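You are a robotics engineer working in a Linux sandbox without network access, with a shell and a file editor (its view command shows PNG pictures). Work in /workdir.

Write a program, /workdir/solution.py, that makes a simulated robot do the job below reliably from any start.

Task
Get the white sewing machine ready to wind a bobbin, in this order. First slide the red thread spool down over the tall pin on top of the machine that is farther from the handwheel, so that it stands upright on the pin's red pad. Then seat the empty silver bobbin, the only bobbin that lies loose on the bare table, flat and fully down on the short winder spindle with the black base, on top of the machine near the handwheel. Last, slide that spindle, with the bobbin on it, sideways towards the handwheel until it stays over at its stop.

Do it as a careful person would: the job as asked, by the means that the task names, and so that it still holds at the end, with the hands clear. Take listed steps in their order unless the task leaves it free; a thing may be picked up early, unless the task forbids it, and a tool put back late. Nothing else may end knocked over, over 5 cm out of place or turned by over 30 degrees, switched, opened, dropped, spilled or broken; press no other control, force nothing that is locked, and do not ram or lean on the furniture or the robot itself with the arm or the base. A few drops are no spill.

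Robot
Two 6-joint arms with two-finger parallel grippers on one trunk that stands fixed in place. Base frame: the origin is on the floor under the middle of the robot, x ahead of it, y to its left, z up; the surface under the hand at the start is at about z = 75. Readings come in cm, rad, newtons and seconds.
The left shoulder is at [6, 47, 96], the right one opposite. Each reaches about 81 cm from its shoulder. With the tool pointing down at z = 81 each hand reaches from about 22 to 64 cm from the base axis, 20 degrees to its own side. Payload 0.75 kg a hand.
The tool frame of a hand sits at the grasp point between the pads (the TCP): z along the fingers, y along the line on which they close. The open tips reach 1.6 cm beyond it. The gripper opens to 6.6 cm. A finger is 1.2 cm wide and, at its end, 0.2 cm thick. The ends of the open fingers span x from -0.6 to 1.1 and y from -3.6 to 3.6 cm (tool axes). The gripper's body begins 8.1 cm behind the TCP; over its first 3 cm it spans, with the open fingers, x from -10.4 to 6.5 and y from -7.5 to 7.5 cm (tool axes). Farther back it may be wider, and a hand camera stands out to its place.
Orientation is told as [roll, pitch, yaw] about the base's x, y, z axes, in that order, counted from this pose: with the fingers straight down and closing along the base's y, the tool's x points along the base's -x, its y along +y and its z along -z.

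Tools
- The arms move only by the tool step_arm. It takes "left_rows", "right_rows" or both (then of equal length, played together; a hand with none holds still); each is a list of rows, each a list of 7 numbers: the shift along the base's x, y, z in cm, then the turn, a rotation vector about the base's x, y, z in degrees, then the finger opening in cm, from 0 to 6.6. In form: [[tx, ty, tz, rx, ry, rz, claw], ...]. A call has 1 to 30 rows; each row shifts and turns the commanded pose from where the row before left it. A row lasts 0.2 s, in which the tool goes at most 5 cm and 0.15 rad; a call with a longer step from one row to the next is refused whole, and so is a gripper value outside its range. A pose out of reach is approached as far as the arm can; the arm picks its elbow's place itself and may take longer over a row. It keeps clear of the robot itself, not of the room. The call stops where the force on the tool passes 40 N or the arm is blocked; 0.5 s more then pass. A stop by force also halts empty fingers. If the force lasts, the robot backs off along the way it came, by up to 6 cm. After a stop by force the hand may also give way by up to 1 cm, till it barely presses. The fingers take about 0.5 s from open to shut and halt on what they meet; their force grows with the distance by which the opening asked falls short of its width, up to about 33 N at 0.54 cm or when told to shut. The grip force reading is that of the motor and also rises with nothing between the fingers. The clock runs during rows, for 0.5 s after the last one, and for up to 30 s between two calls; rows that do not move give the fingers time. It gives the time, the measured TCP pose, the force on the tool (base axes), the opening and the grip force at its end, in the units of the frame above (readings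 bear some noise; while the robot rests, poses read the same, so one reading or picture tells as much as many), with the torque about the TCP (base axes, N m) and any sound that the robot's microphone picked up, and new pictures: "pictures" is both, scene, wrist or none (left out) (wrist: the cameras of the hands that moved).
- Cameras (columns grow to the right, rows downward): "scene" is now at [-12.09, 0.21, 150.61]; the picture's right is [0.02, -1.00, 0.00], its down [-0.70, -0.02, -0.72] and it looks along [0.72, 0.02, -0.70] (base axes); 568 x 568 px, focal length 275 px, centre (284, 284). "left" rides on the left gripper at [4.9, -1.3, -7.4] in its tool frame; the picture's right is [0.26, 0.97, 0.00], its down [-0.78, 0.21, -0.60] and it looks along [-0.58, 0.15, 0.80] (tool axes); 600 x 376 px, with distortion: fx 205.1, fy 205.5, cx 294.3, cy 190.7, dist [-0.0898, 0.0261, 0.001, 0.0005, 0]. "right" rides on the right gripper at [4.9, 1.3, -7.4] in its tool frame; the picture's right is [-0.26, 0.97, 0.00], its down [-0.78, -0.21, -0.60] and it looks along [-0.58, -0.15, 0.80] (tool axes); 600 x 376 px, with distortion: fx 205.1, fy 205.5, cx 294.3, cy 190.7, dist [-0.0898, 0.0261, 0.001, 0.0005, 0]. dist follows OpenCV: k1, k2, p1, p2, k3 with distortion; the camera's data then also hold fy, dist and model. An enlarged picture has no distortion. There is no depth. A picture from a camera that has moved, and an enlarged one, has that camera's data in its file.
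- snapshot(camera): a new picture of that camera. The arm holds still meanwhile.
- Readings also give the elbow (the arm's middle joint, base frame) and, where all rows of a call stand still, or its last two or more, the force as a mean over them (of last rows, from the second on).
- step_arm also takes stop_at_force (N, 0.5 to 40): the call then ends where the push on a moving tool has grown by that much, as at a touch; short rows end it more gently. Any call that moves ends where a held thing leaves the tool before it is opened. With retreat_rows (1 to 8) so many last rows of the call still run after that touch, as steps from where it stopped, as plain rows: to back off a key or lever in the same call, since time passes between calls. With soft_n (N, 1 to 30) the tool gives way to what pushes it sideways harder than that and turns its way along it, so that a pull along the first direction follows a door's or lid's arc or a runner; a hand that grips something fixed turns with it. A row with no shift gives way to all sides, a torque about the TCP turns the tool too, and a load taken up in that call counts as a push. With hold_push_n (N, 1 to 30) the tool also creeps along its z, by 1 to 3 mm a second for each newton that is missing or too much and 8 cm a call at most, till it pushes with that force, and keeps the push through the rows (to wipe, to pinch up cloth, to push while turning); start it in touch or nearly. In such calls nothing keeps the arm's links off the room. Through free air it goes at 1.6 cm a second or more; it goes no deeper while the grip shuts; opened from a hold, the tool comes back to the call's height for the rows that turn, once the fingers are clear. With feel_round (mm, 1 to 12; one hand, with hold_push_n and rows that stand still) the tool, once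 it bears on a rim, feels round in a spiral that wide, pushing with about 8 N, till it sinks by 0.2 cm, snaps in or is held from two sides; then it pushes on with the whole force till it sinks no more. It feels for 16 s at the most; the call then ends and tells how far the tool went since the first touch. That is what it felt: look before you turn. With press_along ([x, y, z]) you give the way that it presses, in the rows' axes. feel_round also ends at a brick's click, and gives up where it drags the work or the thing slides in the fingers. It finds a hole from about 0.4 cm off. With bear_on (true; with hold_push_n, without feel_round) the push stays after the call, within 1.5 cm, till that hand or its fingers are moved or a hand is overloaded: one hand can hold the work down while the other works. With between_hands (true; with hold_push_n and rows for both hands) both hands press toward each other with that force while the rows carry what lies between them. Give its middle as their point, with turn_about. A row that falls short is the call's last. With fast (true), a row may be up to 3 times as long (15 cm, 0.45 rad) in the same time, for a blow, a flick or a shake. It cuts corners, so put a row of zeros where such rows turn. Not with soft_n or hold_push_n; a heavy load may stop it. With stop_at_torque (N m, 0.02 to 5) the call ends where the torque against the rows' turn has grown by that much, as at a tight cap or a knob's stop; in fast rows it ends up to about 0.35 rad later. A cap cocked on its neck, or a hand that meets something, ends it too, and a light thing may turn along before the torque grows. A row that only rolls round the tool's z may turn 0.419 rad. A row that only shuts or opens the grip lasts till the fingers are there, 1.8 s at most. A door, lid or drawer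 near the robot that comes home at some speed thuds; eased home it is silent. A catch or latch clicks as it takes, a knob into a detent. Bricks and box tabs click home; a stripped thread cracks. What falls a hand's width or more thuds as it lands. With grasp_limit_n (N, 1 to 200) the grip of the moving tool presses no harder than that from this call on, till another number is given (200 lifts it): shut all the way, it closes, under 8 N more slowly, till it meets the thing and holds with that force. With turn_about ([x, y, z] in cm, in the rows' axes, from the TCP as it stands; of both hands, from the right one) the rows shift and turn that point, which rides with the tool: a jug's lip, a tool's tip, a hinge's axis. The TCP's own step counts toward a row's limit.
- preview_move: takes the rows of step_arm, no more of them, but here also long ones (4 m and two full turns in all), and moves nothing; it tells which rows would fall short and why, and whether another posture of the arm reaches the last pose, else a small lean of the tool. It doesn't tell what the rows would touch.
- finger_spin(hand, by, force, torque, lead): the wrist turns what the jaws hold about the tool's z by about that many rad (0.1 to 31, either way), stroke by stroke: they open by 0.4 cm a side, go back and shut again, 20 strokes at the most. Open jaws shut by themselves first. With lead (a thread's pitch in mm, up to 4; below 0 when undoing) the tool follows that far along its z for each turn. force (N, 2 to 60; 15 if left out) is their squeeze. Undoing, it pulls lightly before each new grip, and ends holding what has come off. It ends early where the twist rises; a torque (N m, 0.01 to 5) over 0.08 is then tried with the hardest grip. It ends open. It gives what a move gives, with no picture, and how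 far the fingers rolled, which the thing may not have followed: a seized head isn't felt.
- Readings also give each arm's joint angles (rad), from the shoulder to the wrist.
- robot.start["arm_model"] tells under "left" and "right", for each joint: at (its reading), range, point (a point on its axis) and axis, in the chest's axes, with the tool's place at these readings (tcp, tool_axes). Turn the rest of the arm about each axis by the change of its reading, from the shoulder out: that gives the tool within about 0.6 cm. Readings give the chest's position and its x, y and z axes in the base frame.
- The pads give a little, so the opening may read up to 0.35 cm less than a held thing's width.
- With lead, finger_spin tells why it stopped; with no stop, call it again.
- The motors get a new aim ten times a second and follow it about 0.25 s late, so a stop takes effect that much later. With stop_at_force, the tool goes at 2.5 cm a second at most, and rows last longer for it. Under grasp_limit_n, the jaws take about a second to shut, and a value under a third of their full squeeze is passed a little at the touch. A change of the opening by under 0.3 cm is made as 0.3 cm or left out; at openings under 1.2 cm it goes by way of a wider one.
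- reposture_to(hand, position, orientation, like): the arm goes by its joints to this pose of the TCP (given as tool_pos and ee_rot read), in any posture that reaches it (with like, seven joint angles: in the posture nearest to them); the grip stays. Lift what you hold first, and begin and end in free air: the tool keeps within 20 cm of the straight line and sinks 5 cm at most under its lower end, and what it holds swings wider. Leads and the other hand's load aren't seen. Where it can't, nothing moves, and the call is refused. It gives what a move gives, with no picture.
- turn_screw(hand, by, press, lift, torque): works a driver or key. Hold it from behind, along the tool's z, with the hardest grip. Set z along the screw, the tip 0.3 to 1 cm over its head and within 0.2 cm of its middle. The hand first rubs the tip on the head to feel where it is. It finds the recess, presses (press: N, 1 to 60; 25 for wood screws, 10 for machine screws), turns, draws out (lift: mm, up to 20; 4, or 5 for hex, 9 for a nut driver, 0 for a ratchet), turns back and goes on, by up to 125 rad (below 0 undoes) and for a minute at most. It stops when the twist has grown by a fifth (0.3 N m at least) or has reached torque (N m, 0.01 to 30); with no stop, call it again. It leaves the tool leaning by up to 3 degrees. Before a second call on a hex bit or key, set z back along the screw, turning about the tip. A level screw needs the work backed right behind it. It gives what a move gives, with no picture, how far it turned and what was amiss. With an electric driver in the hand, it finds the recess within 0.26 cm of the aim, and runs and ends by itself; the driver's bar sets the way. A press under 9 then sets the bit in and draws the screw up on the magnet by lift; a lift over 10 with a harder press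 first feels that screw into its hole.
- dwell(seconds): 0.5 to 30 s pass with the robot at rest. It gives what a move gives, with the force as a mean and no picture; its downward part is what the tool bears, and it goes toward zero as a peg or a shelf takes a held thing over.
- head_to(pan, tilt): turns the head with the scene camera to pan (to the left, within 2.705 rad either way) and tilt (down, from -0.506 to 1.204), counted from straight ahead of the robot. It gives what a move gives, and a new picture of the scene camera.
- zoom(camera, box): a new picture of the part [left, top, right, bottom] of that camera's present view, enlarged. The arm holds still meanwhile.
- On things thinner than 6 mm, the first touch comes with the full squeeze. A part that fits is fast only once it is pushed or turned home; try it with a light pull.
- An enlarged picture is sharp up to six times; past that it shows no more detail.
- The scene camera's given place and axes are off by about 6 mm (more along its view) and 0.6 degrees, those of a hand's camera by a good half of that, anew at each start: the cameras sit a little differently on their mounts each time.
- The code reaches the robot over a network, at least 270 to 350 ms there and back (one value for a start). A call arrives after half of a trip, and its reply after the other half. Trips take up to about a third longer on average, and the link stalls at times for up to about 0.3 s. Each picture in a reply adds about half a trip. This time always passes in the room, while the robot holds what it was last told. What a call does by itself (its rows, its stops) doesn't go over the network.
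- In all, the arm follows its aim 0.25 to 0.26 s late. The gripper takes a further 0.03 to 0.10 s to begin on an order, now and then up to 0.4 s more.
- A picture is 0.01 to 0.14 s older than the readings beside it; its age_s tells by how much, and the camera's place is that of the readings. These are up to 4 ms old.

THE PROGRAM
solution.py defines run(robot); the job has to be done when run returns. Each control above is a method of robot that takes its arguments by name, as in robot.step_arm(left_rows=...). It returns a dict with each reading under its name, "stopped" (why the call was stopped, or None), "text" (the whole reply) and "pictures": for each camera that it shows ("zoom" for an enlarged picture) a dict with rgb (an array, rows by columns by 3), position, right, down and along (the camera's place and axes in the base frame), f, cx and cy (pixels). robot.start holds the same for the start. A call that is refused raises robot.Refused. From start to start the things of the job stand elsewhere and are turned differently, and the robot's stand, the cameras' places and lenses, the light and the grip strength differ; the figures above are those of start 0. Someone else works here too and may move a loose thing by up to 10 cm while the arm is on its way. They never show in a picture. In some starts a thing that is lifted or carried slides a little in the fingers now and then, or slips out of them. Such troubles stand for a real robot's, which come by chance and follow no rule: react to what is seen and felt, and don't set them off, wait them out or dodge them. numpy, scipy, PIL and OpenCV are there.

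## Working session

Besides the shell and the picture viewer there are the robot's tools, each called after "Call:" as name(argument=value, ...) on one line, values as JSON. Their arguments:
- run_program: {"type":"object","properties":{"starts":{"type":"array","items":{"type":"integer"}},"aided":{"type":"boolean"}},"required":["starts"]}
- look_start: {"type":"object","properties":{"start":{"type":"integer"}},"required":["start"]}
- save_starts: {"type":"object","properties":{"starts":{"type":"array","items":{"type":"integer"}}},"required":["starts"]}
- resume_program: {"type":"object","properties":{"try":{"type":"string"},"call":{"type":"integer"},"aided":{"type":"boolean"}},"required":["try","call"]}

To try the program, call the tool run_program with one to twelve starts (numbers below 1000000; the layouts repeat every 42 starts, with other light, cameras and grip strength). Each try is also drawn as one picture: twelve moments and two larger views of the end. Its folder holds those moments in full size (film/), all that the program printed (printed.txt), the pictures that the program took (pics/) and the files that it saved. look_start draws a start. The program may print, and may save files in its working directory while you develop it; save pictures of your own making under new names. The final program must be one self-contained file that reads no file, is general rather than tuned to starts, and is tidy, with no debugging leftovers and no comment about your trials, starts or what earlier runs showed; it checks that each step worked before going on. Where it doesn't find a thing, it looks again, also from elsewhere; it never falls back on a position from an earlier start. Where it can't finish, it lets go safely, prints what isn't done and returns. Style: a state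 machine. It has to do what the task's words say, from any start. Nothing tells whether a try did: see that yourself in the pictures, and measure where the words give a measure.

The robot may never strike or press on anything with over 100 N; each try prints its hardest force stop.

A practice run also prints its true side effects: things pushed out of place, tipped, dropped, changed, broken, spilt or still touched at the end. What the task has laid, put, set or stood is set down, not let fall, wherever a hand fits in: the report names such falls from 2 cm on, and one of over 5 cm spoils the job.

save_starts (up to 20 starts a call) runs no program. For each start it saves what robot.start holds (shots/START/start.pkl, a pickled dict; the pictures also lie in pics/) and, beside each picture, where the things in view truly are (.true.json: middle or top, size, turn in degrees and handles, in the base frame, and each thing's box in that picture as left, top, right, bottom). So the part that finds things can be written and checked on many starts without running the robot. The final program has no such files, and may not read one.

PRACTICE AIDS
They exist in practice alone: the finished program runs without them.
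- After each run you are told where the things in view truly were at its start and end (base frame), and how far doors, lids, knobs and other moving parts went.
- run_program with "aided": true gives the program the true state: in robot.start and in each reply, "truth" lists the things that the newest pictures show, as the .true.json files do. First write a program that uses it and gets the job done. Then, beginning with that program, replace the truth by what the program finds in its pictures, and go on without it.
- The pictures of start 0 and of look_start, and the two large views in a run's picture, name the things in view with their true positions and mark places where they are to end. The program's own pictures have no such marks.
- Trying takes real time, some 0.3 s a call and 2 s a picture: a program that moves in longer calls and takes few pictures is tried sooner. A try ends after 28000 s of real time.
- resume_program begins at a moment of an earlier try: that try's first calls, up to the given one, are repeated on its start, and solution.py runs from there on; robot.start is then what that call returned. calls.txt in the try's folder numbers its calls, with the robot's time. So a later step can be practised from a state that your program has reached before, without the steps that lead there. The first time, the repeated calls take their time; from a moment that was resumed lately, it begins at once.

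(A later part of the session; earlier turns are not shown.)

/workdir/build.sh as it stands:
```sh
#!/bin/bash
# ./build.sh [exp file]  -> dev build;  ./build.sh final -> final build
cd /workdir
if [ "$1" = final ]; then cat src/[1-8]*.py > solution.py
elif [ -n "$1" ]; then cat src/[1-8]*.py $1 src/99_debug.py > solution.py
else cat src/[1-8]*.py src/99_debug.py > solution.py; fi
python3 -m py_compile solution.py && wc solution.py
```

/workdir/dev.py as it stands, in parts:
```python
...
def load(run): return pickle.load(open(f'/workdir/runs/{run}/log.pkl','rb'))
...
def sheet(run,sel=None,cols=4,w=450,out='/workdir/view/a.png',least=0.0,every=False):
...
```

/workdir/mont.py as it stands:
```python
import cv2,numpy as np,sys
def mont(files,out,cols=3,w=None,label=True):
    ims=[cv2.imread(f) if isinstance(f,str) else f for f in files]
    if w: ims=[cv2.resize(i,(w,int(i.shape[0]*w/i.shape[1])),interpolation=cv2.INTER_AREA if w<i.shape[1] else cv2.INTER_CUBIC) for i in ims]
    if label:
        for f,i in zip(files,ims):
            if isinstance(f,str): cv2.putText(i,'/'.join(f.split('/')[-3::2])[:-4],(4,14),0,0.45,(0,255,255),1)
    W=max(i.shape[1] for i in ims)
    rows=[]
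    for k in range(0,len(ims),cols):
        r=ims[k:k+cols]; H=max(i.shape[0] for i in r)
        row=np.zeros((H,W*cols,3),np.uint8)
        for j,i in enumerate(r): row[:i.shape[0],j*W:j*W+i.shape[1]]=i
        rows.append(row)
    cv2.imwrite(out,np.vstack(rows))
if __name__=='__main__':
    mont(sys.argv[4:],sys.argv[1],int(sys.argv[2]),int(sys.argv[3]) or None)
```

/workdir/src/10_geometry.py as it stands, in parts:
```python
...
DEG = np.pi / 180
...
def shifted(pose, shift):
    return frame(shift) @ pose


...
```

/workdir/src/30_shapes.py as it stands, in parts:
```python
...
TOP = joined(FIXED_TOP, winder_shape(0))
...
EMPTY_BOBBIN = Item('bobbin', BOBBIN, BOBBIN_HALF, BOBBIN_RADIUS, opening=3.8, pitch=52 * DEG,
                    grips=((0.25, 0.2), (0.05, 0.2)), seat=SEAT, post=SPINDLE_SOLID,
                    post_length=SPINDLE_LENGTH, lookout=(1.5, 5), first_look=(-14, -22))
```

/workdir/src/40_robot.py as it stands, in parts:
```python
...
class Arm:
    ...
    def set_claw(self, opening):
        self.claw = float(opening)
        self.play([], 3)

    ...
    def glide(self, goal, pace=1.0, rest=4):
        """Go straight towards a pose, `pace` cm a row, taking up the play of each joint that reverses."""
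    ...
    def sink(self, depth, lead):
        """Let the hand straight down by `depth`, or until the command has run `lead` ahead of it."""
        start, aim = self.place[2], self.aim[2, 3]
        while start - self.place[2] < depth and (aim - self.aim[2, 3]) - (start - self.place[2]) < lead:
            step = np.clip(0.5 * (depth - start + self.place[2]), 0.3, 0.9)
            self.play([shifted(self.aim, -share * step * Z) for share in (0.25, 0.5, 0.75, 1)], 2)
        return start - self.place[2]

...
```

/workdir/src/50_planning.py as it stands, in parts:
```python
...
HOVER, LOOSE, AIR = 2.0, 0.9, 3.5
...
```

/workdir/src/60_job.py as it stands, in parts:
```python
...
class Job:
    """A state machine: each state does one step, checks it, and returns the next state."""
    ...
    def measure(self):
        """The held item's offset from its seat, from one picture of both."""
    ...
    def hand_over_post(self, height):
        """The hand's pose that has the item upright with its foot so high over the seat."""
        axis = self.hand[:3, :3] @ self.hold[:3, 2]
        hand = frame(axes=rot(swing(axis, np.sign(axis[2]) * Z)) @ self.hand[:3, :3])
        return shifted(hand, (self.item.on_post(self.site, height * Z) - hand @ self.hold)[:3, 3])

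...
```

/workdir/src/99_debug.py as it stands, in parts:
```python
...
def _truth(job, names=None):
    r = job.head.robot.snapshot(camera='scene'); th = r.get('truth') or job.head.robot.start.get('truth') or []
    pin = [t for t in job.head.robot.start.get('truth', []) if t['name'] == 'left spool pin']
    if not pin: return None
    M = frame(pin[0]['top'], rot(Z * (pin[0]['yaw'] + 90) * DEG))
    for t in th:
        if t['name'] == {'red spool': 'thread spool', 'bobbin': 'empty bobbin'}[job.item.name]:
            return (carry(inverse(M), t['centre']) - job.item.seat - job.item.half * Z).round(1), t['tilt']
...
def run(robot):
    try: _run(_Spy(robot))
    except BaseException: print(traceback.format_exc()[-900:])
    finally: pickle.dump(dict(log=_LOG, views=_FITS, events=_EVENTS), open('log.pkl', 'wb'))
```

```bash
cd /workdir && cat > t12.py <<'EOF'
import pickle,sys,numpy as np
np.set_printoptions(precision=1,suppress=True,linewidth=200)
for run in sys.argv[1:]:
    o=pickle.load(open(f'runs/{run}/g1.pkl','rb'))
    for j in (4,3,0,1,2):
        s=[x for x in o if x[0]==j]
        c=np.array([x[1] for x in s])*1e3; m=np.array([x[2] for x in s])*1e3
        print(run,'joint',j); print(' cmd ',(c[:,j]-c[0,j]).round(0).astype(int)); print(' meas',(m[:,j]-m[0,j]))
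        print(' others range',np.ptp(m,axis=0), 'lag first', m[0]-c[0])
EOF
python3 t12.py 022_start2 022_start5
```

```text
022_start2 joint 4
 cmd  [  0   2   4   6   8  10  12  14  12  10   8   6   4   2   0  -2  -4  -6  -8 -10 -12 -14 -16 -18 -16 -14 -12 -10  -8  -6  -4  -2]
 meas [  0.   -0.6  -0.9  -0.9   1.2   2.6   2.8   0.9   0.5   0.7   1.7   1.7  -2.6  -2.3  -0.4  -3.6  -2.5  -7.9  -8.2 -12.1 -12.1 -22.7 -22.7 -24.2 -25.3 -26.1 -26.3 -25.2 -21.4 -19.9 -23.7 -14.9]
 others range [ 2.4 10.1 20.7  9.7 29.1 11.3] lag first [-2.5 25.7  1.3 -0.8  3.1  5.7]
022_start2 joint 3
 cmd  [  0   2   4   6   8  10   8   6   4   2   0  -2  -4  -6  -8 -10 -12 -14 -12 -10  -8  -6  -4  -2]
 meas [ 0.   0.5  5.9  5.7  5.6 16.7 16.6 18.3 14.8 11.9 11.8  3.5  1.6  1.6 -2.4 -1.2 -1.3 -5.3 -6.4 -6.4 -6.4 -6.4 -6.5  3. ]
 others range [ 2.5  3.5 16.2 24.7 16.1  8.9] lag first [-0.1 17.  17.  -2.8 -8.6  1.9]
022_start2 joint 0
 cmd  [  0   1   2   3   4   5   6   7   8   9   8   7   6   5   4   3   2   1   0  -1  -2  -3  -4  -5  -6  -7  -8  -9 -10 -11 -10  -9  -8  -7  -6  -5  -4  -3  -2  -1]
 meas [  0.    0.2   0.3   1.7   2.    5.7   6.5   8.2   7.8   8.5   8.7   9.3   9.2   9.1   8.8   5.4   5.3   4.4   2.3  -0.6  -0.6  -0.8  -0.6  -2.6  -3.2  -5.8  -7.9  -6.9  -8.1 -10.1 -10.2  -8.6  -7.5
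  -6.5  -6.4  -4.4  -3.4  -3.3  -3.3  -3. ]
 others range [19.6  4.7 11.9 11.8 11.5 13.2] lag first [ -1.7  14.3  12.8   4.7 -10.2  -6.1]
022_start2 joint 1
 cmd  [  0   3   6   9  12  15  18  21  24  27  30  33  30  27  24  21  18  15  12   9   6   3   0  -3  -6  -9 -12 -15 -18 -21 -24 -27 -30 -33 -36 -39 -36 -33 -30 -27 -24 -21 -18 -15 -12  -9  -6  -3]
 meas [  0.    0.4  -0.4  -0.1   0.3   2.8   2.2   5.1   8.1   8.1  18.6  19.9  19.4  19.   20.   20.9  19.9  21.8  21.7  21.8  20.7  20.6  19.5  18.6  18.4  16.2  15.8  16.   15.7   8.3   9.1   0.5  -2.6
  -4.2  -9.9 -10.8 -11.8 -12.1 -12.9 -12.5 -12.6 -16.2 -15.2 -15.7 -15.6 -15.  -14.2 -15. ]
 others range [ 2.5 38.  27.4  7.5 22.   8.7] lag first [-1.3  8.8 10.3  0.4 -5.9 -1.4]
022_start2 joint 2
 cmd  [  0   3   6   9  12  15  18  21  24  21  18  15  12   9   6   3   0  -3  -6  -9 -12 -15 -18 -21 -24 -27 -30 -27 -24 -21 -18 -15 -12  -9  -6  -3]
 meas [  0.    0.5   8.5  11.6   7.1  15.2  16.1  16.7  22.   21.1  16.4  21.2  20.7   8.1   3.8  11.9   8.2   2.9  -9.4 -17.6 -23.2 -23.7 -22.9 -26.2 -30.3 -30.3 -36.  -37.2 -30.  -22.6 -22.8 -24.2 -20.6
 -17.1 -15.6 -13.7]
 others range [ 2.6 13.  59.1  8.4 14.7  7.1] lag first [-0.1 -2.  15.5  3.  -9.1 -2.5]
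022_start5 joint 4
 cmd  [  0   2   4   6   8  10  12  14  12  10   8   6   4   2   0  -2  -4  -6  -8 -10 -12 -14 -16 -18 -16 -14 -12 -10  -8  -6  -4  -2]
 meas [  0.   -4.5  -0.5  -2.4  -0.    1.8  -1.1  -0.6   2.3   1.9   3.5   5.7   7.9   9.2  -5.   -4.7  -6.9  -4.6  -6.9  -6.  -20.7 -20.7 -20.3 -19.1 -20.6 -20.2 -21.1 -25.4 -22.7 -12.8 -11.3 -11.1]
 others range [ 4.   5.5 19.1  9.6 34.6 11.6] lag first [-5.1 21.1  6.5  2.  -0.4  2.9]
022_start5 joint 3
 cmd  [  0   2   4   6   8  10   8   6   4   2   0  -2  -4  -6  -8 -10 -12 -14 -12 -10  -8  -6  -4  -2]
 meas [  0.   -0.1   3.7   3.5   5.9   9.9   8.6   4.5   4.3   4.1   3.    3.3   1.4   1.4   0.6   2.4  -8.3  -8.3  -8.4 -11.1 -11.2 -12.5   0.3  -0. ]
 others range [ 2.1  4.1 20.5 22.4 15.8 11.3] lag first [ -1.9  15.6  15.7   1.7 -10.1  -1.7]
022_start5 joint 0
 cmd  [  0   1   2   3   4   5   6   7   8   9   8   7   6   5   4   3   2   1   0  -1  -2  -3  -4  -5  -6  -7  -8  -9 -10 -11 -10  -9  -8  -7  -6  -5  -4  -3  -2  -1]
 meas [  0.    0.    0.5   2.4   2.8   2.7   2.7   3.    4.5   6.6   6.6   5.9   6.1   6.1   6.5   6.2   5.1   1.9   0.9   0.6   0.4  -1.6  -1.9  -2.2  -2.9  -4.8  -7.9  -7.6  -8.7  -9.5  -9.8 -10.   -9.3
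  -9.6  -8.4  -8.1  -7.   -3.8  -4.1  -1.4]
 others range [16.6  3.8 15.4  7.9 15.7  6. ] lag first [-1.9 15.2 11.5  4.8 -7.1 -3.5]
022_start5 joint 1
 cmd  [  0   3   6   9  12  15  18  21  24  27  30  33  30  27  24  21  18  15  12   9   6   3   0  -3  -6  -9 -12 -15 -18 -21 -24 -27 -30 -33 -36 -39 -36 -33 -30 -27 -24 -21 -18 -15 -12  -9  -6  -3]
 meas [  0.    0.4   0.1  -0.1  -0.4  -0.4   4.4   6.5   5.9  13.7  14.1  21.8  22.2  22.1  21.8  22.5  22.9  22.5  20.5  23.   22.5  20.2  20.   18.8  17.3  17.   13.1  11.2   5.2   4.5   3.8  -3.   -4.3
  -7.4 -10.  -10.1 -12.3 -13.  -14.  -14.9 -14.  -13.6 -13.4 -14.7 -14.4 -14.7 -15.1 -14.7]
 others range [ 3.6 38.1 19.7  8.7 19.9  7.3] lag first [-2.7 11.8  8.5  3.1 -1.1 -4.3]
022_start5 joint 2
 cmd  [  0   3   6   9  12  15  18  21  24  21  18  15  12   9   6   3   0  -3  -6  -9 -12 -15 -18 -21 -24 -27 -30 -27 -24 -21 -18 -15 -12  -9  -6  -3]
 meas [  0.    4.2   2.8   0.8   0.8   3.2   2.7  12.7  17.6  18.1  10.2   9.2  10.7   9.3   2.8   2.3  -7.4  -4.5 -15.3 -16.4 -19.7 -23.1 -24.3 -24.3 -25.5 -34.  -33.4 -32.9 -29.4 -30.7 -21.2 -18.9 -16.1
 -16.4 -14.6  -5.5]
 others range [ 2.7 10.5 52.1  9.7 16.2  6.2] lag first [ -0.6  -0.4  16.1   3.7 -10.2  -5.2]
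```

```bash
cd /workdir && cat > t12.py <<'EOF'
import pickle,sys,numpy as np
np.set_printoptions(precision=1,suppress=True,linewidth=200)
run=sys.argv[1]
o=pickle.load(open(f'runs/{run}/g1.pkl','rb'))
L=[l for l in pickle.load(open(f'runs/{run}/log.pkl','rb'))['log'] if l[0]=='step_arm'][-len(o):]
for k in range(0,60):
    j,c,m,p=o[k]; r=L[k][2]
    q=np.delete(r['right_joint angles'],2)
    print(j,((c-o[0][1])*1e3).round(0),'ik',((m-o[0][2])*1e3).round(0),'enc',((q-np.delete(L[0][2]['right_joint angles'],2))*1e3).round(0),(p-o[0][3])*10)
EOF
python3 t12.py 022_start2; python3 - <<'EOF'
import pickle
L=pickle.load(open('/workdir/runs/022_start2/log.pkl','rb'))['log']
print(L[-1][1]); print(L[-1][2]['text'][:1500])
EOF
```

```text
4 [0. 0. 0. 0. 0. 0.] ik [0. 0. 0. 0. 0. 0.] enc [0. 0. 0. 0. 0. 0.] [0. 0. 0.]
4 [0. 0. 0. 0. 2. 0.] ik [ 0. -0.  1. -0. -1. -0.] enc [ 0. -2.  0.  2.  0.  0.] [-0.1  0.  -0.1]
4 [0. 0. 0. 0. 4. 0.] ik [ 1. -1.  2. -0. -1.  0.] enc [ 0. -2.  1.  2.  0.  0.] [-0.3  0.1 -0.1]
4 [0. 0. 0. 0. 6. 0.] ik [ 0. -1.  2.  1. -1. -2.] enc [ 0. -2.  1.  2. -2. -2.] [-0.5  0.1 -0.2]
4 [0. 0. 0. 0. 8. 0.] ik [ 1. -3.  5.  2.  1. -5.] enc [ 0. -2.  3.  6.  2. -5.] [-1.6 -0.1 -0.3]
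4 [ 0.  0.  0.  0. 10.  0.] ik [ 0. -3.  4.  4.  3. -6.] enc [ 0. -3.  3.  6.  2. -5.] [-1.7 -0.2 -0.2]
4 [ 0.  0.  0.  0. 12.  0.] ik [ 1. -3.  5.  2.  3. -5.] enc [ 0. -3.  5.  6.  2. -5.] [-1.9 -0.3 -0.7]
4 [ 0.  0.  0.  0. 14. -0.] ik [ 1. -4. 12.  4.  1. -7.] enc [ 0. -3.  8.  6.  2. -5.] [-2.2 -0.6 -2.6]
4 [ 0.  0.  0.  0. 12. -0.] ik [ 1. -4. 13.  4.  1. -7.] enc [ 0. -3. 10.  6.  2. -7.] [-2.3 -0.7 -2.6]
4 [ 0.  0.  0.  0. 10. -0.] ik [ 1. -5. 13.  3.  1. -7.] enc [ 0. -3. 10.  6.  2. -7.] [-2.4 -0.7 -2.5]
4 [ 0.  0.  0.  0.  8. -0.] ik [ 1. -5. 12.  3.  2. -7.] enc [ 0. -5. 10.  6.  2. -7.] [-2.4 -0.8 -2.2]
4 [ 0.  0.  0.  0.  6. -0.] ik [ 1. -5.  9.  4.  2. -8.] enc [ 0. -5.  7.  6.  3. -7.] [-2.2 -0.6 -1. ]
4 [ 0.  0.  0.  0.  4. -0.] ik [ 1. -6.  8.  7. -3. -9.] enc [ 0. -5.  5.  7. -2. -7.] [-2.   0.1  0.7]
4 [ 0.  0.  0.  0.  2. -0.] ik [ 1. -6.  7.  6. -2. -8.] enc [ 0. -5.  5.  7. -2. -7.] [-1.9  0.1  0.9]
4 [ 0.  0.  0.  0. -0. -0.] ik [ 1. -4.  4.  5. -0. -7.] enc [ 0. -5.  5.  7. -2. -7.] [-1.9  0.3  1.3]
4 [ 0.  0.  0.  0. -2. -0.] ik [ 1. -6.  6.  5. -4. -8.] enc [ 0. -5.  3.  6. -2. -7.] [-1.8  0.3  1.6]
4 [ 0.  0.  0.  0. -4. -0.] ik [ 1. -5.  5.  5. -3. -8.] enc [ 0. -5.  3.  6. -2. -7.] [-1.7  0.3  1.8]
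4 [ 0.  0.  0.  0. -6. -0.] ik [ -0.  -5.   2.   9.  -8. -10.] enc [ 0. -5.  1. 11. -7. -9.] [-0.8  1.1  3.6]
4 [ 0.  0.  0.  0. -8. -0.] ik [ -0.  -5.   2.   9.  -8. -10.] enc [ 0. -7.  1. 11. -7. -9.] [-0.8  1.1  3.5]
4 [  0.   0.   0.   0. -10.  -0.] ik [  0.  -6.   4.   7. -12.  -7.] enc [  0.  -7.   1.  11. -11.  -9.] [-0.4  1.3  3.7]
4 [  0.   0.   0.   0. -12.  -0.] ik [  0.  -6.   4.   7. -12.  -7.] enc [  0.  -7.   3.  11. -11.  -9.] [-0.4  1.3  3.7]
4 [  0.   0.   0.   0. -14.  -0.] ik [  0.  -7.   9.   7. -23.  -8.] enc [  0.  -7.   5.  11. -19. -10.] [0.4 2.  3.5]
4 [  0.   0.   0.   0. -16.  -0.] ik [  1.  -7.   9.   5. -23.  -7.] enc [  0.  -7.   7.  11. -21. -10.] [0.3 2.  3.3]
4 [  0.   0.   0.   0. -18.  -0.] ik [  0.  -6.   7.   8. -24.  -9.] enc [  0.  -7.   7.  11. -25. -10.] [0.8 2.4 3.6]
4 [  0.   0.   0.   0. -16.  -0.] ik [  0.  -7.   9.   7. -25. -10.] enc [  0.  -7.   8.  11. -25. -10.] [0.8 2.3 3.5]
4 [  0.   0.   0.   0. -14.  -0.] ik [  0.  -8.  11.   7. -26. -11.] enc [  0.  -9.   8.   9. -25. -10.] [0.7 2.2 3.4]
4 [  0.   0.   0.   0. -12.  -0.] ik [  0.  -8.  11.   7. -26. -11.] enc [  0.  -9.   8.  11. -25. -10.] [0.7 2.1 3.4]
4 [  0.   0.   0.   0. -10.  -0.] ik [ -0.  -8.  12.   8. -25. -11.] enc [  0.  -9.  12.  11. -25. -10.] [0.5 1.9 2.7]
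4 [ 0.  0.  0.  0. -8. -0.] ik [  2. -10.  16.   0. -21.  -8.] enc [  1.  -9.  12.   4. -19.  -9.] [-0.2  0.8  1.6]
4 [ 0.  0.  0.  0. -6. -0.] ik [  2.  -9.  14.   0. -20.  -7.] enc [  1.  -9.  12.   4. -19.  -9.] [-0.3  0.9  2. ]
4 [ 0.  0.  0.  0. -4. -0.] ik [  2. -10.  21.   1. -24.  -7.] enc [  1.  -9.  15.   4. -21.  -9.] [-0.4  0.8  0.1]
4 [ 0.  0.  0.  0. -2. -0.] ik [  1.  -8.  17.   2. -15.  -8.] enc [  1.  -9.  17.   4. -16.  -7.] [-1.   0.2 -0.5]
3 [ 0.  0.  0.  2. -2. -0.] ik [  2.  -9.  16.  -0. -14.  -4.] enc [  1.  -9.  15.   4. -16.  -5.] [-1.3  0.3  0.2]
3 [ 0.  0.  0.  4. -2. -0.] ik [  3. -11.  19.   1. -18.  -4.] enc [  1. -10.  13.   2. -14.  -5.] [-1.7  0.7  0.6]
3 [ 0.  0.  0.  6. -2. -0.] ik [  3.  -9.  15.   6. -14.  -5.] enc [  1. -10.  13.   7. -14.  -5.] [-2.1  1.1  1.2]
3 [ 0.  0.  0.  8. -2. -0.] ik [  3.  -9.  14.   6. -14.  -4.] enc [  1. -10.  13.   7. -14.  -5.] [-2.2  1.1  1.4]
3 [ 0.  0.  0. 10. -2. -0.] ik [  3. -10.  14.   6. -13.  -4.] enc [  3. -10.  13.   7. -14.  -3.] [-2.3  1.1  1.5]
3 [ 0.  0.  0. 12. -2. -0.] ik [  3. -11.  17.  17. -17.  -9.] enc [  3. -10.  13.  19. -14.  -9.] [-3.8  2.5  2. ]
3 [ 0.  0.  0. 10. -2. -0.] ik [  3. -10.  16.  17. -16.  -9.] enc [  1. -10.  13.  19. -14.  -9.] [-3.8  2.5  2.3]
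3 [ 0.  0.  0.  8. -2. -0.] ik [  1. -12.  17.  18. -16. -11.] enc [  0. -10.  13.  19. -14. -10.] [-3.3  1.7  2.7]
3 [ 0.  0.  0.  6. -2. -0.] ik [  1. -11.  10.  15.  -6. -12.] enc [  0. -10.   8.  16.  -5. -10.] [-3.5  0.8  3.6]
3 [ 0.  0.  0.  4. -2. -0.] ik [  2. -12.   5.  12.  -4. -10.] enc [  0. -12.   3.  16.  -2. -10.] [-3.6  0.7  5.7]
3 [ 0.  0.  0.  2. -2. -0.] ik [  2. -11.   3.  12.  -2. -10.] enc [  0. -10.   1.  16.  -2. -10.] [-3.5  0.7  6.1]
3 [ 0.  0.  0.  0. -2. -0.] ik [  2. -12.   5.   3.  -7.  -5.] enc [  1. -10.   1.   4.  -5.  -3.] [-1.8  0.1  5.6]
3 [ 0.  0.  0. -2. -2. -0.] ik [  2. -11.   4.   2.  -6.  -3.] enc [  1. -10.   3.   4.  -5.  -3.] [-1.9  0.1  5.3]
3 [ 0.  0.  0. -4. -2. -0.] ik [  2. -10.   4.   2.  -6.  -3.] enc [  1. -10.   3.   6.  -5.  -5.] [-1.8  0.2  5.2]
3 [ 0.  0.  0. -6. -2. -0.] ik [  1. -12.   7.  -2.  -7.  -4.] enc [  1. -12.   3.  -1.  -5.  -3.] [-1.2 -0.9  4.9]
3 [ 0.  0.  0. -8. -2. -0.] ik [  1. -11.   5.  -1.  -5.  -6.] enc [  1. -10.   3.  -1.  -5.  -3.] [-1.3 -0.8  5.1]
3 [  0.   0.   0. -10.  -2.  -0.] ik [  1. -11.   5.  -1.  -5.  -6.] enc [  1. -10.   3.  -1.  -5.  -3.] [-1.3 -0.8  5.2]
3 [  0.   0.   0. -12.  -2.  -0.] ik [  1. -12.   6.  -5.  -6.  -6.] enc [  1. -10.   3.  -5.  -5.  -3.] [-0.7 -1.3  5. ]
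3 [  0.   0.   0. -10.  -2.  -0.] ik [  2. -11.   9.  -6. -10.  -5.] enc [  1. -10.   7.  -5.  -9.  -3.] [-0.3 -0.8  3.6]
3 [ 0.  0.  0. -8. -2. -0.] ik [  2. -11.   9.  -6. -11.  -5.] enc [  1. -10.   7.  -5.  -9.  -3.] [-0.3 -0.8  3.5]
3 [ 0.  0.  0. -6. -2. -0.] ik [  2. -11.   9.  -6. -11.  -5.] enc [  1. -10.   7.  -5.  -9.  -3.] [-0.3 -0.8  3.5]
3 [ 0.  0.  0. -4. -2. -0.] ik [  2. -11.  10.  -6. -12.  -5.] enc [  1. -10.   8.  -5. -11.  -3.] [-0.4 -0.8  3.4]
3 [ 0.  0.  0. -2. -2. -0.] ik [  2. -11.  10.  -6. -12.  -5.] enc [  1. -12.   8.  -5. -11.  -3.] [-0.4 -0.7  3.3]
3 [ 0.  0.  0.  0. -2. -0.] ik [  3. -12.  12.   3. -16. -10.] enc [  1. -12.   8.   7. -14. -12.] [-1.6  0.9  4.1]
0 [ 1.  0.  0.  0. -2. -0.] ik [  2. -11.  11.   5. -15. -12.] enc [  1. -12.  10.   7. -14. -12.] [-1.6  0.9  3.9]
0 [ 2.  0.  0.  0. -2. -0.] ik [  2. -12.  13.   6. -16. -12.] enc [  1. -12.  10.   7. -14. -12.] [-1.7  0.9  3.7]
0 [ 3.  0. -0.  0. -2. -0.] ik [  2. -12.  14.   5. -16. -12.] enc [  1. -12.  10.   7. -14. -12.] [-1.8  0.9  3.7]
0 [ 4.  0. -0.  0. -2. -0.] ik [  4. -12.  14.   6. -17. -13.] enc [  3. -12.  10.   7. -14. -12.] [-2.5  1.4  3.6]
{'right_rows': [[-0.017118359935032856, -0.018101891777767776, -0.12142369573032852, -0.12488811907707681, 0.1181025607829648, -2.7406700651598603e-15, 6.6], [0.0, 0.0, 0.0, 0.0, 0.0, 0.0, 6.6], [0.0, 0.0, 0.0, 0.0, 0.0, 0.0, 6.6]]}
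time_s: 284.0
left_tool_pos: [27.92, 51.01, 120.09]
left_ee_rot: [-0.003, -0.527, 0.0]
left_force: [0.5, 1.3, -0.1]
left_mean force: [0.01, -0.05, -0.03]
left_wrist_torque: [0.01, -0.01, 0.01]
left_finger_gap: 6.61
left_gripper_force: 0.0
left_joint angles: [-0.332, -0.668, 0.0, 1.749, 0.168, 1.559, -0.291]
left_elbow: [-7.1, 42.47, 123.19]
right_tool_pos: [42.2, -1.48, 112.15]
right_ee_rot: [0.007, -0.661, 1.225]
right_force: [6.3, 7.7, 7.7]
right_mean force: [6.92, 7.02, 7.28]
right_wrist_torque: [-0.12, 0.2, 0.06]
right_finger_gap: 6.61
right_gripper_force: 0.0
right_joint angles: [0.812, 0.415, 0.0, 0.925, 0.274, 1.199, -0.436]
right_elbow: [18.1, -34.3, 121.11]
right joints allow a turn about the tool's z of: [3.491, -2.618]
chest position: [0.01, 0.0, 95.98]
chest axes: [[1.0, 0.0, 0.0], [0.0, 1.0, 0.0], [0.0, 0.0, 1.0]]
head pan, tilt: [0.311, 0.976]
```

```bash
cd /workdir
cat > exp/g2.py <<'EOF'


ITEM = EMPTY_BOBBIN
def experiment(self):
    global JOINT_PLAY
    arm, item, robot = self.arm, self.item, self.arm.robot
    base, out = JOINT_PLAY.copy(), []
    def show(tag):
        off = self.measure()
        tilt = (arm.pose @ self.hold)[:2, 2] / DEG
        out.append((tag, off, tilt, (arm.reading - arm.aim)[:3, 3], np.array(robot.last[arm.side + '_force']), arm.place, self.hold))
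        pickle.dump(out, open('g2.pkl', 'wb'))
        return off
    for attempt in range(8):
        JOINT_PLAY = base * (1, 0.4)[attempt % 2]
        free, touches, res = -9, 0, 'timeout'
        for step in range(25):
            off = show((attempt, step))
            gap, miss, lag = off[2] - item.post_length, np.hypot(*off[:2]), arm.place[2] - arm.aim[2, 3]
            if gap < -0.25:
                res = 'in'; break
            if gap > 0.06: free = max(free, lag)
            else:
                touches += 1
                if lag > max(free, -0.3) + 0.8 or miss > 0.4 or touches > 7:
                    res = 'miss'; break
            drop = np.clip(0.4 * gap + 0.1, 0.2, 0.8) if miss < 0.12 + 0.4 * max(gap, 0) else 0.05
            goal = self.hand_over_post(off[2] - drop)
            arm.glide(shifted(goal, 0.25 * (arm.place - goal[:3, 3]) * [1, 1, 0]), 0.15, 3)
        print(attempt, res, step, touches, off.round(2), round(lag, 2), round(free, 2))
        if attempt == 7: break
        JOINT_PLAY = base
        z = arm.place[2]
        while arm.place[2] < z + 0.7:
            arm.glide(shifted(arm.pose, 0.6 * Z), 0.3, 3)
    if res == 'in':
        print('sink', arm.sink(off[2], 1.5), show('sunk').round(2), _truth(self))
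        arm.set_claw(2 * item.radius + LOOSE); print(_truth(self))
Job.experiment = experiment
def inspect(self):
    self.item = ITEM
    return self.find
Job.inspect = inspect
Job.recover = lambda self: None
EOF
sed -i 's/except BaseException: print(traceback.format_exc()\[-900:\])/except SystemExit: pass\n    except BaseException: print(traceback.format_exc()[-700:])/' src/99_debug.py
./build.sh exp/g2.py
```

```text
 1397  8205 67002 solution.py
```

Call:
run_program(starts=[2,5,7], aided=true)

```text
start 2: the program ran to its end; ended at 210 s after 146 calls; force stops 0; side effects: empty bobbin is still touched; picture: runs/023_start2/film.png
truly, at the start (base frame, cm): thread spool middle [33.9, 42.1, 77.4], turned -85.0 degrees; left spool pin top [45.1, 8.2, 104.6], turned -90.0 degrees; empty bobbin middle [32.2, -15.2, 75.6], turned -66.0 degrees; winder bobbin seat top [43.3, -0.4, 104.9], turned -90.0 degrees; tension dial middle [40.3, 26.4, 99.0], turned to 60.0 degrees (shut 0.0, open 160.0); take-up lever middle [39.6, 23.9, 98.6], slid to -0.0 (shut -5.0, open 3.0); carrying handle middle [39.6, 12.5, 105.0], turned to -0.0 degrees (shut 0.0, open 90.0); thread spool middle [36.0, 46.0, 77.4], turned -90.0 degrees; tailors chalk middle [28.3, -45.0, 75.3], turned -90.0 degrees; hemmer foot middle [41.5, 23.9, 83.3], turned -98.0 degrees; extension table middle [42.0, 24.5, 79.9], turned -90.0 degrees; button middle [46.5, -41.5, 75.2], turned -60.0 degrees; button middle [44.0, -35.5, 75.2], turned -30.0 degrees
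truly, at the end (base frame, cm): thread spool middle [33.9, 42.1, 77.4], turned -85.0 degrees; left spool pin top [45.1, 8.2, 104.6], turned -90.0 degrees; empty bobbin middle [43.3, -0.1, 106.9], turned -137.0 degrees; winder bobbin seat top [43.3, -0.4, 104.9], turned -90.0 degrees; bobbin winder middle [43.3, -0.4, 104.6], slid to 0.0 (shut 0.0, open 0.8); winder spindle middle [43.3, -0.4, 105.3], turned to 0.9 degrees (shut 0.0, open 360.0); length dial middle [37.9, 0.7, 99.3], turned to 110.0 degrees (shut 0.0, open 220.0); handwheel middle [43.3, -7.1, 99.0], turned to -0.8 degrees (shut 0.0, open 360.0); carrying handle middle [39.6, 12.5, 105.0], turned to -0.0 degrees (shut 0.0, open 90.0); pattern dial middle [36.7, 0.7, 90.0], turned to 0.0 degrees (shut 0.0, open 280.0); sewing machine middle [42.0, 13.0, 92.4], turned -90.0 degrees; reverse lever middle [36.9, 0.7, 85.2], slid to -0.0 (shut 0.0, open 1.1); take-up lever middle [39.6, 23.9, 98.6], slid to -0.02 (shut -5.0, open 3.0); tension dial middle [40.3, 26.4, 99.0], turned to 60.0 degrees (shut 0.0, open 160.0); sewing machine cord middle [55.1, -11.0, 80.3]; hemmer foot middle [41.5, 23.9, 83.3], turned -99.0 degrees
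truly, parts that move: tension dial turns from 0 (shut) to 160 (open) degrees: 60 at the start, 60 to 60 on the way, 60 at the end; take-up lever slides from -50 (shut) to 30 (open) mm: -0 at the start, -0.2 to -0 on the way, -0.2 at the end; carrying handle turns from 0 (shut) to 90 (open) degrees: -0 at the start, -0 to -0 on the way, -0 at the end; bobbin winder slides from 0 (shut) to 8 (open) mm: 0 at the start, 0 to 0.1 on the way, 0 at the end; power switch turns from -12 (shut) to 12 (open) degrees: -12 at the start, -12 to -12 on the way, -12 at the end; handwheel turns from 0 (shut) to 360 (open) degrees: -0 at the start, -0.8 to -0 on the way, -0.8 at the end; reverse lever slides from 0 (shut) to 11 (open) mm: -0 at the start, -0 to -0 on the way, -0 at the end; pattern dial turns from 0 (shut) to 280 (open) degrees: 0 at the start, 0 to 0 on the way, 0 at the end
0 in 4 1 [0.01 0.02 1.12] -2.1 -0.05
1 miss 9 6 [-0.08 -0.01  1.39] 0.52 -0.49
2 in 8 6 [0.01 0.03 0.89] -0.14 -0.37
3 miss 7 6 [-0.01 -0.02  1.39] 0.68 -0.28
4 in 1 0 [0.04 0.08 1.06] -1.9 -0.5
5 miss 9 8 [-0.12 -0.1   1.39] 0.23 -1.27
6 miss 8 5 [0.04 0.01 1.4 ] 0.71 -0.48
experiment: the bobbin has shifted in the hand
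Not done: the red spool on its pin; the bobbin on the winder; the winder over at its stop

start 5: the program ran to its end; ended at 26 s after 14 calls; force stops 0; side effects: none; picture: runs/023_start5/film.png
truly, at the start (base frame, cm): thread spool middle [30.3, 35.2, 77.4], turned 2.0 degrees; left spool pin top [50.1, 3.2, 104.6], turned -90.0 degrees; empty bobbin middle [33.0, -18.5, 75.6], turned 102.0 degrees; winder bobbin seat top [48.3, -5.4, 104.9], turned -90.0 degrees; tension dial middle [45.3, 21.4, 99.0], turned to 60.0 degrees (shut 0.0, open 160.0); thread spool middle [41.0, 41.0, 77.4], turned -90.0 degrees; tailors chalk middle [33.3, -50.0, 75.3], turned -90.0 degrees; handwheel middle [48.3, -12.1, 99.0], turned to -0.0 degrees (shut 0.0, open 360.0); carrying handle middle [44.6, 7.5, 105.0], turned to -0.0 degrees (shut 0.0, open 90.0); stubby screwdriver middle [33.0, 65.0, 76.6], turned -90.0 degrees; lint brush middle [25.0, 65.1, 75.3], turned -90.0 degrees
truly, at the end (base frame, cm): thread spool middle [30.3, 35.2, 77.4], turned 2.0 degrees; left spool pin top [50.1, 3.2, 104.6], turned -90.0 degrees; empty bobbin middle [42.6, -19.0, 75.6], turned 109.0 degrees; winder bobbin seat top [48.3, -5.4, 104.9], turned -90.0 degrees; reverse lever middle [41.9, -4.3, 85.3], slid to -0.0 (shut 0.0, open 1.1); pattern dial middle [41.7, -4.3, 90.0], turned to 0.0 degrees (shut 0.0, open 280.0); handwheel middle [48.3, -12.1, 99.0], turned to -0.0 degrees (shut 0.0, open 360.0); sewing machine cord middle [60.1, -16.0, 80.3]; length dial middle [42.9, -4.3, 99.3], turned to 110.0 degrees (shut 0.0, open 220.0); sewing machine middle [47.0, 8.0, 92.4], turned -90.0 degrees; pedal lead middle [64.2, -16.5, 76.6]; tailors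 chalk middle [33.3, -50.0, 75.3], turned -90.0 degrees; winder spindle middle [48.3, -5.4, 105.3], turned to -0.0 degrees (shut 0.0, open 360.0); thimble middle [66.0, -13.5, 76.1], turned -90.0 degrees; speed pedal middle [65.4, -29.7, 77.9], turned to -0.0 degrees (shut 0.0, open 8.0); foot control middle [65.1, -30.1, 75.7], turned -43.0 degrees
truly, parts that move: tension dial turns from 0 (shut) to 160 (open) degrees: 60 at the start, 60 to 60 on the way, 60 at the end; handwheel turns from 0 (shut) to 360 (open) degrees: -0 at the start, -0 to -0 on the way, -0 at the end; carrying handle turns from 0 (shut) to 90 (open) degrees: -0 at the start, -0 to -0 on the way, -0 at the end; bobbin winder slides from 0 (shut) to 8 (open) mm: 0 at the start, 0 to 0 on the way, 0 at the end; power switch turns from -12 (shut) to 12 (open) degrees: -12 at the start, -12 to -12 on the way, -12 at the end; pattern dial turns from 0 (shut) to 280 (open) degrees: 0 at the start, 0 to 0 on the way, 0 at the end; reverse lever slides from 0 (shut) to 11 (open) mm: -0 at the start, -0 to -0 on the way, -0 at the end; length dial turns from 0 (shut) to 220 (open) degrees: 110 at the start, 110 to 110 on the way, 110 at the end
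grasp: the bobbin isn't where it was
Not done: the red spool on its pin; the bobbin on the winder; the winder over at its stop

start 7: the program ran to its end; ended at 49 s after 27 calls; force stops 0; side effects: empty bobbin is still touched; picture: runs/023_start7/film.png
truly, at the start (base frame, cm): thread spool middle [30.9, 33.2, 77.4], turned -13.0 degrees; left spool pin top [55.1, 8.2, 104.6], turned -90.0 degrees; empty bobbin middle [36.6, -10.1, 75.6], turned -159.0 degrees; winder bobbin seat top [53.3, -0.4, 104.9], turned -90.0 degrees; tension dial middle [50.3, 26.4, 99.0], turned to 60.0 degrees (shut 0.0, open 160.0); carrying handle middle [49.6, 12.5, 105.0], turned to -0.0 degrees (shut 0.0, open 90.0); tailors chalk middle [38.3, -45.0, 75.3], turned -90.0 degrees; thread spool middle [46.0, 46.0, 77.4], turned -90.0 degrees
truly, at the end (base frame, cm): thread spool middle [30.9, 33.2, 77.4], turned -13.0 degrees; left spool pin top [55.1, 8.2, 104.6], turned -90.0 degrees; empty bobbin middle [53.0, 1.4, 108.7], turned -148.0 degrees; winder bobbin seat top [53.3, -0.4, 104.9], turned -90.0 degrees; bobbin winder middle [53.3, -0.4, 104.6], slid to 0.0 (shut 0.0, open 0.8); winder spindle middle [53.3, -0.4, 105.3], turned to -0.0 degrees (shut 0.0, open 360.0); length dial middle [47.9, 0.7, 99.3], turned to 110.0 degrees (shut 0.0, open 220.0); carrying handle middle [49.6, 12.5, 105.0], turned to -0.0 degrees (shut 0.0, open 90.0); handwheel middle [53.3, -7.1, 99.0], turned to -0.0 degrees (shut 0.0, open 360.0); pattern dial middle [46.7, 0.7, 90.0], turned to 0.0 degrees (shut 0.0, open 280.0); sewing machine middle [52.0, 13.0, 92.4], turned -90.0 degrees; reverse lever middle [46.9, 0.7, 85.3], slid to -0.0 (shut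 0.0, open 1.1); tension dial middle [50.3, 26.4, 99.0], turned to 60.0 degrees (shut 0.0, open 160.0); power switch middle [50.5, -6.4, 79.7], turned to -12.0 degrees (shut -12.0, open 12.0); sewing machine cord middle [65.1, -11.0, 80.3]; bobbin middle [68.1, -1.2, 76.0], turned 65.0 degrees
truly, parts that move: tension dial turns from 0 (shut) to 160 (open) degrees: 60 at the start, 60 to 60 on the way, 60 at the end; carrying handle turns from 0 (shut) to 90 (open) degrees: -0 at the start, -0 to -0 on the way, -0 at the end; bobbin winder slides from 0 (shut) to 8 (open) mm: 0 at the start, 0 to 0 on the way, 0 at the end; pattern dial turns from 0 (shut) to 280 (open) degrees: 0 at the start, 0 to 0 on the way, 0 at the end; length dial turns from 0 (shut) to 220 (open) degrees: 110 at the start, 110 to 110 on the way, 110 at the end; reverse lever slides from 0 (shut) to 11 (open) mm: -0 at the start, -0 to -0 on the way, -0 at the end; handwheel turns from 0 (shut) to 360 (open) degrees: -0 at the start, -0 to -0 on the way, -0 at the end; power switch turns from -12 (shut) to 12 (open) degrees: -12 at the start, -12 to -12 on the way, -12 at the end
carry: the machine's top can't be made out
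Not done: the red spool on its pin; the bobbin on the winder; the winder over at its stop
```

```bash
cd /workdir && cat > t13.py <<'EOF'
import pickle,sys,numpy as np
np.set_printoptions(precision=2,suppress=True,linewidth=200)
o=pickle.load(open(f'runs/{sys.argv[1]}/g2.pkl','rb'))
for tag,off,tilt,lag,f,p,hold in o: print(tag,off,'tilt',tilt.round(1),'lag',lag,'F',f.round(0),'true-read',off-(p-o[0][5])-o[0][1])
EOF
python3 t13.py 023_start2; python3 - <<'EOF'
from dev import *
V=load('023_start7')['views']; print(len(V)); sheet('023_start7',range(len(V)-4,len(V)),2,700)
EOF
```

```text
(0, 0) [-0.07 -0.12  3.63] tilt [ 0.2 -0. ] lag [-0.14  0.03 -0.05] F [-1. -1.  5.] true-read [0. 0. 0.]
(0, 1) [-0.03  0.04  2.72] tilt [0.3 0. ] lag [-0.02  0.01 -0.13] F [-5. -2.  0.] true-read [-0.05  0.02 -0.03]
(0, 2) [-0.01  0.13  1.78] tilt [-0.1  0.2] lag [ 0.36  0.19 -1.46] F [12. 10.  6.] true-read [-0.07  0.01 -0.06]
(0, 3) [0.02 0.1  1.39] tilt [0.1 0.3] lag [ 0.18  0.52 -1.84] F [16. 15.  7.] true-read [-0.09 -0.01 -0.03]
(0, 4) [0.01 0.02 1.12] tilt [ 0.  -0.1] lag [ 0.19  0.56 -2.1 ] F [16. 15.  6.] true-read [-0.1   0.03 -0.06]
(1, 0) [ 0.1  -0.17  2.47] tilt [-0.1 -0.3] lag [ 0.04  0.18 -1.33] F [-10.  -8.  -7.] true-read [-0.08  0.03 -0.01]
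(1, 1) [-0.04 -0.05  2.09] tilt [-0.   0.1] lag [ 0.06  0.11 -0.88] F [7. 5. 7.] true-read [-0.08  0.01 -0.06]
(1, 2) [ 0.02 -0.03  2.01] tilt [-0.3  0.1] lag [ 0.01  0.13 -0.57] F [1. 0. 4.] true-read [-0.07  0.01 -0.01]
(1, 3) [0.03 0.02 1.64] tilt [-0.2 -0.1] lag [-0.01  0.15 -0.49] F [4. 5. 6.] true-read [-0.09  0.04 -0.04]
(1, 4) [ 0.05 -0.03  1.43] tilt [ 0.3 -0.3] lag [ 0.07  0.14 -0.49] F [-2.  0.  1.] true-read [-0.13  0.01 -0.05]
(1, 5) [ 0.07 -0.02  1.39] tilt [-0.  -0.3] lag [ 0.23  0.05 -0.37] F [3. 1. 5.] true-read [-0.12  0.02 -0.05]
(1, 6) [ 0.07 -0.    1.38] tilt [-0.1 -0.2] lag [ 0.27  0.04 -0.07] F [12.  7. 11.] true-read [-0.12  0.03 -0.06]
(1, 7) [ 0.06 -0.    1.38] tilt [-0.4 -0.3] lag [0.33 0.04 0.25] F [9. 6. 9.] true-read [-0.11  0.02 -0.05]
(1, 8) [-0.11 -0.09  1.38] tilt [-0.2  0.3] lag [ 0.12 -0.08  0.33] F [-12. -11.  -3.] true-read [-0.09  0.   -0.03]
(1, 9) [-0.08 -0.01  1.39] tilt [ 0.1 -0.2] lag [ 0.09 -0.04  0.52] F [ 2. -1.  8.] true-read [-0.13  0.01 -0.02]
(2, 0) [-0.13 -0.05  2.65] tilt [0.6 0.6] lag [-0.07 -0.06 -0.37] F [-16. -14.  -8.] true-read [-0.04 -0.01 -0.03]
(2, 1) [0.06 0.04 1.5 ] tilt [0.3 0.6] lag [ 0.21  0.29 -1.57] F [13. 11.  5.] true-read [-0.11 -0.03 -0.04]
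(2, 2) [0.07 0.12 1.4 ] tilt [-0.2 -0.4] lag [ 0.23  0.47 -1.66] F [17. 15.  8.] true-read [-0.11  0.02 -0.05]
(2, 3) [-0.06 -0.03  1.43] tilt [-0.1  0.1] lag [ 0.17  0.34 -1.94] F [ 1.  1. -4.] true-read [-0.1   0.01 -0.04]
(2, 4) [-0.03 -0.02  1.39] tilt [-0.1 -0. ] lag [ 0.21  0.33 -1.36] F [12. 11.  7.] true-read [-0.1   0.01 -0.05]
(2, 5) [-0.01  0.01  1.39] tilt [-0.2 -0.5] lag [ 0.17  0.23 -0.75] F [3. 2. 1.] true-read [-0.1   0.03 -0.04]
(2, 6) [-0.17 -0.14  1.44] tilt [-0.1  0.1] lag [-0.09  0.01 -0.46] F [-11. -10.  -5.] true-read [-0.1   0.   -0.03]
(2, 7) [-0.01  0.02  1.39] tilt [-0.4  0.1] lag [-0.14 -0.08 -0.32] F [-10. -10.  -1.] true-read [-0.08  0.   -0.03]
(2, 8) [0.01 0.03 0.89] tilt [ 0.2 -0.1] lag [-0.2   0.19 -0.14] F [3. 3. 6.] true-read [-0.12  0.02 -0.05]
(3, 0) [ 0.08 -0.03  2.18] tilt [ 0.4 -0.1] lag [-0.19  0.11 -0.46] F [-16. -13.  -8.] true-read [-0.09  0.02 -0.03]
(3, 1) [0.08 0.04 2.07] tilt [ 0.1 -0.3] lag [ 0.    0.12 -0.28] F [3. 2. 6.] true-read [-0.08  0.04 -0.05]
(3, 2) [ 0.07 -0.01  1.47] tilt [0.1 0.2] lag [ 0.12  0.14 -0.67] F [-1. -1.  0.] true-read [-0.08  0.01 -0.05]
(3, 3) [0.06 0.02 1.39] tilt [-0.1  0. ] lag [ 0.22  0.16 -0.66] F [13. 10. 11.] true-read [-0.1   0.01 -0.03]
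(3, 4) [0.06 0.04 1.39] tilt [-0.4 -0.3] lag [ 0.23  0.19 -0.46] F [13. 11. 12.] true-read [-0.1   0.03 -0.03]
(3, 5) [ 0.01 -0.01  1.39] tilt [-0.3 -0.2] lag [0.14 0.12 0.06] F [-3. -1.  1.] true-read [-0.1   0.02 -0.03]
(3, 6) [-0.   -0.01  1.39] tilt [-0.1 -0.3] lag [0.16 0.08 0.42] F [ 7.  5. 10.] true-read [-0.1   0.03 -0.03]
(3, 7) [-0.01 -0.02  1.39] tilt [ 0.1 -0.3] lag [0.18 0.06 0.68] F [ 2. -1.  7.] true-read [-0.11  0.02 -0.02]
(4, 0) [-0.09 -0.04  2.26] tilt [0.4 0.9] lag [-0.05 -0.03 -0.5 ] F [-15. -13.  -8.] true-read [-0.05 -0.01 -0.02]
(4, 1) [0.04 0.08 1.06] tilt [0.6 0.6] lag [ 0.07  0.43 -1.9 ] F [14. 13.  6.] true-read [-0.1  -0.01 -0.03]
(5, 0) [0.13 0.09 1.99] tilt [0.2 0.2] lag [-0.02  0.32 -1.27] F [-10.  -8.  -8.] true-read [-0.08  0.01 -0.  ]
(5, 1) [0.06 0.03 1.62] tilt [0.4 0.4] lag [ 0.07  0.38 -1.43] F [11. 10.  5.] true-read [-0.09  0.02 -0.03]
(5, 2) [0.09 0.03 1.39] tilt [-0.  -0.4] lag [ 0.19  0.42 -1.51] F [15. 13.  8.] true-read [-0.12  0.02 -0.07]
(5, 3) [ 0.08 -0.01  1.4 ] tilt [-0.  -0.4] lag [ 0.34  0.33 -1.29] F [10.  9.  4.] true-read [-0.12  0.01 -0.06]
(5, 4) [ 0.06 -0.04  1.4 ] tilt [-0.4 -0.1] lag [ 0.39  0.28 -1.12] F [13. 11.  7.] true-read [-0.1   0.01 -0.06]
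(5, 5) [ 0.05 -0.03  1.39] tilt [-0.4 -0.2] lag [ 0.35  0.21 -0.56] F [12. 10. 10.] true-read [-0.07  0.   -0.03]
(5, 6) [ 0.01 -0.07  1.39] tilt [-0.  -0.2] lag [ 0.34  0.13 -0.33] F [10.  9.  8.] true-read [-0.08 -0.01 -0.03]
(5, 7) [-0.   -0.07  1.39] tilt [-0.1 -0.2] lag [ 0.3   0.03 -0.18] F [9. 5. 8.] true-read [-0.07  0.   -0.02]
(5, 8) [-0.1  -0.1   1.39] tilt [-0.1 -0.1] lag [ 0.22 -0.08  0.08] F [-5. -4.  2.] true-read [-0.11  0.01 -0.03]
(5, 9) [-0.12 -0.1   1.39] tilt [-0.1  0.3] lag [ 0.09 -0.14  0.23] F [-13. -13.  -4.] true-read [-0.09 -0.01 -0.03]
(6, 0) [-0.2   0.03  2.46] tilt [0.6 0.8] lag [-0.04 -0.02 -0.55] F [-15. -14.  -8.] true-read [-0.05 -0.01  0.02]
(6, 1) [ 0.13 -0.08  1.51] tilt [0.5 0.6] lag [ 0.16  0.31 -1.58] F [12. 10.  5.] true-read [-0.11  0.   -0.04]
(6, 2) [ 0.14 -0.    1.4 ] tilt [-0.1 -0.6] lag [ 0.55  0.18 -1.7 ] F [17. 12.  8.] true-read [-0.13  0.04 -0.03]
(6, 3) [-0.26  0.11  1.47] tilt [-0.2  0.2] lag [ 0.09  0.06 -0.95] F [-7. -7. -5.] true-read [-0.09 -0.01  0.  ]
(6, 4) [ 0.06 -0.11  1.51] tilt [0.2 0.1] lag [-0.13  0.07 -0.48] F [-13. -11.  -7.] true-read [-0.08  0.02 -0.01]
(6, 5) [ 0.12 -0.03  1.39] tilt [-0.2 -0.4] lag [0.05 0.03 0.06] F [4. 4. 9.] true-read [-0.1   0.03 -0.04]
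(6, 6) [ 0.05 -0.02  1.39] tilt [-0.2 -0.1] lag [ 0.22 -0.16 -0.32] F [-12. -12.  -4.] true-read [-0.1   0.03 -0.01]
(6, 7) [ 0.05 -0.    1.39] tilt [-0.1 -0.1] lag [ 0.23 -0.15  0.41] F [ 4.  0. 10.] true-read [-0.11 -0.   -0.01]
(6, 8) [0.04 0.01 1.4 ] tilt [ 0.  -0.2] lag [ 0.29 -0.1   0.71] F [ 4.  1. 11.] true-read [-0.13 -0.   -0.01]
(7, 0) [-0.04  0.17  2.22] tilt [0.9 1.3] lag [-0.02  0.02 -0.54] F [-16. -14.  -9.] true-read [-0.06 -0.06 -0.01]
15
```

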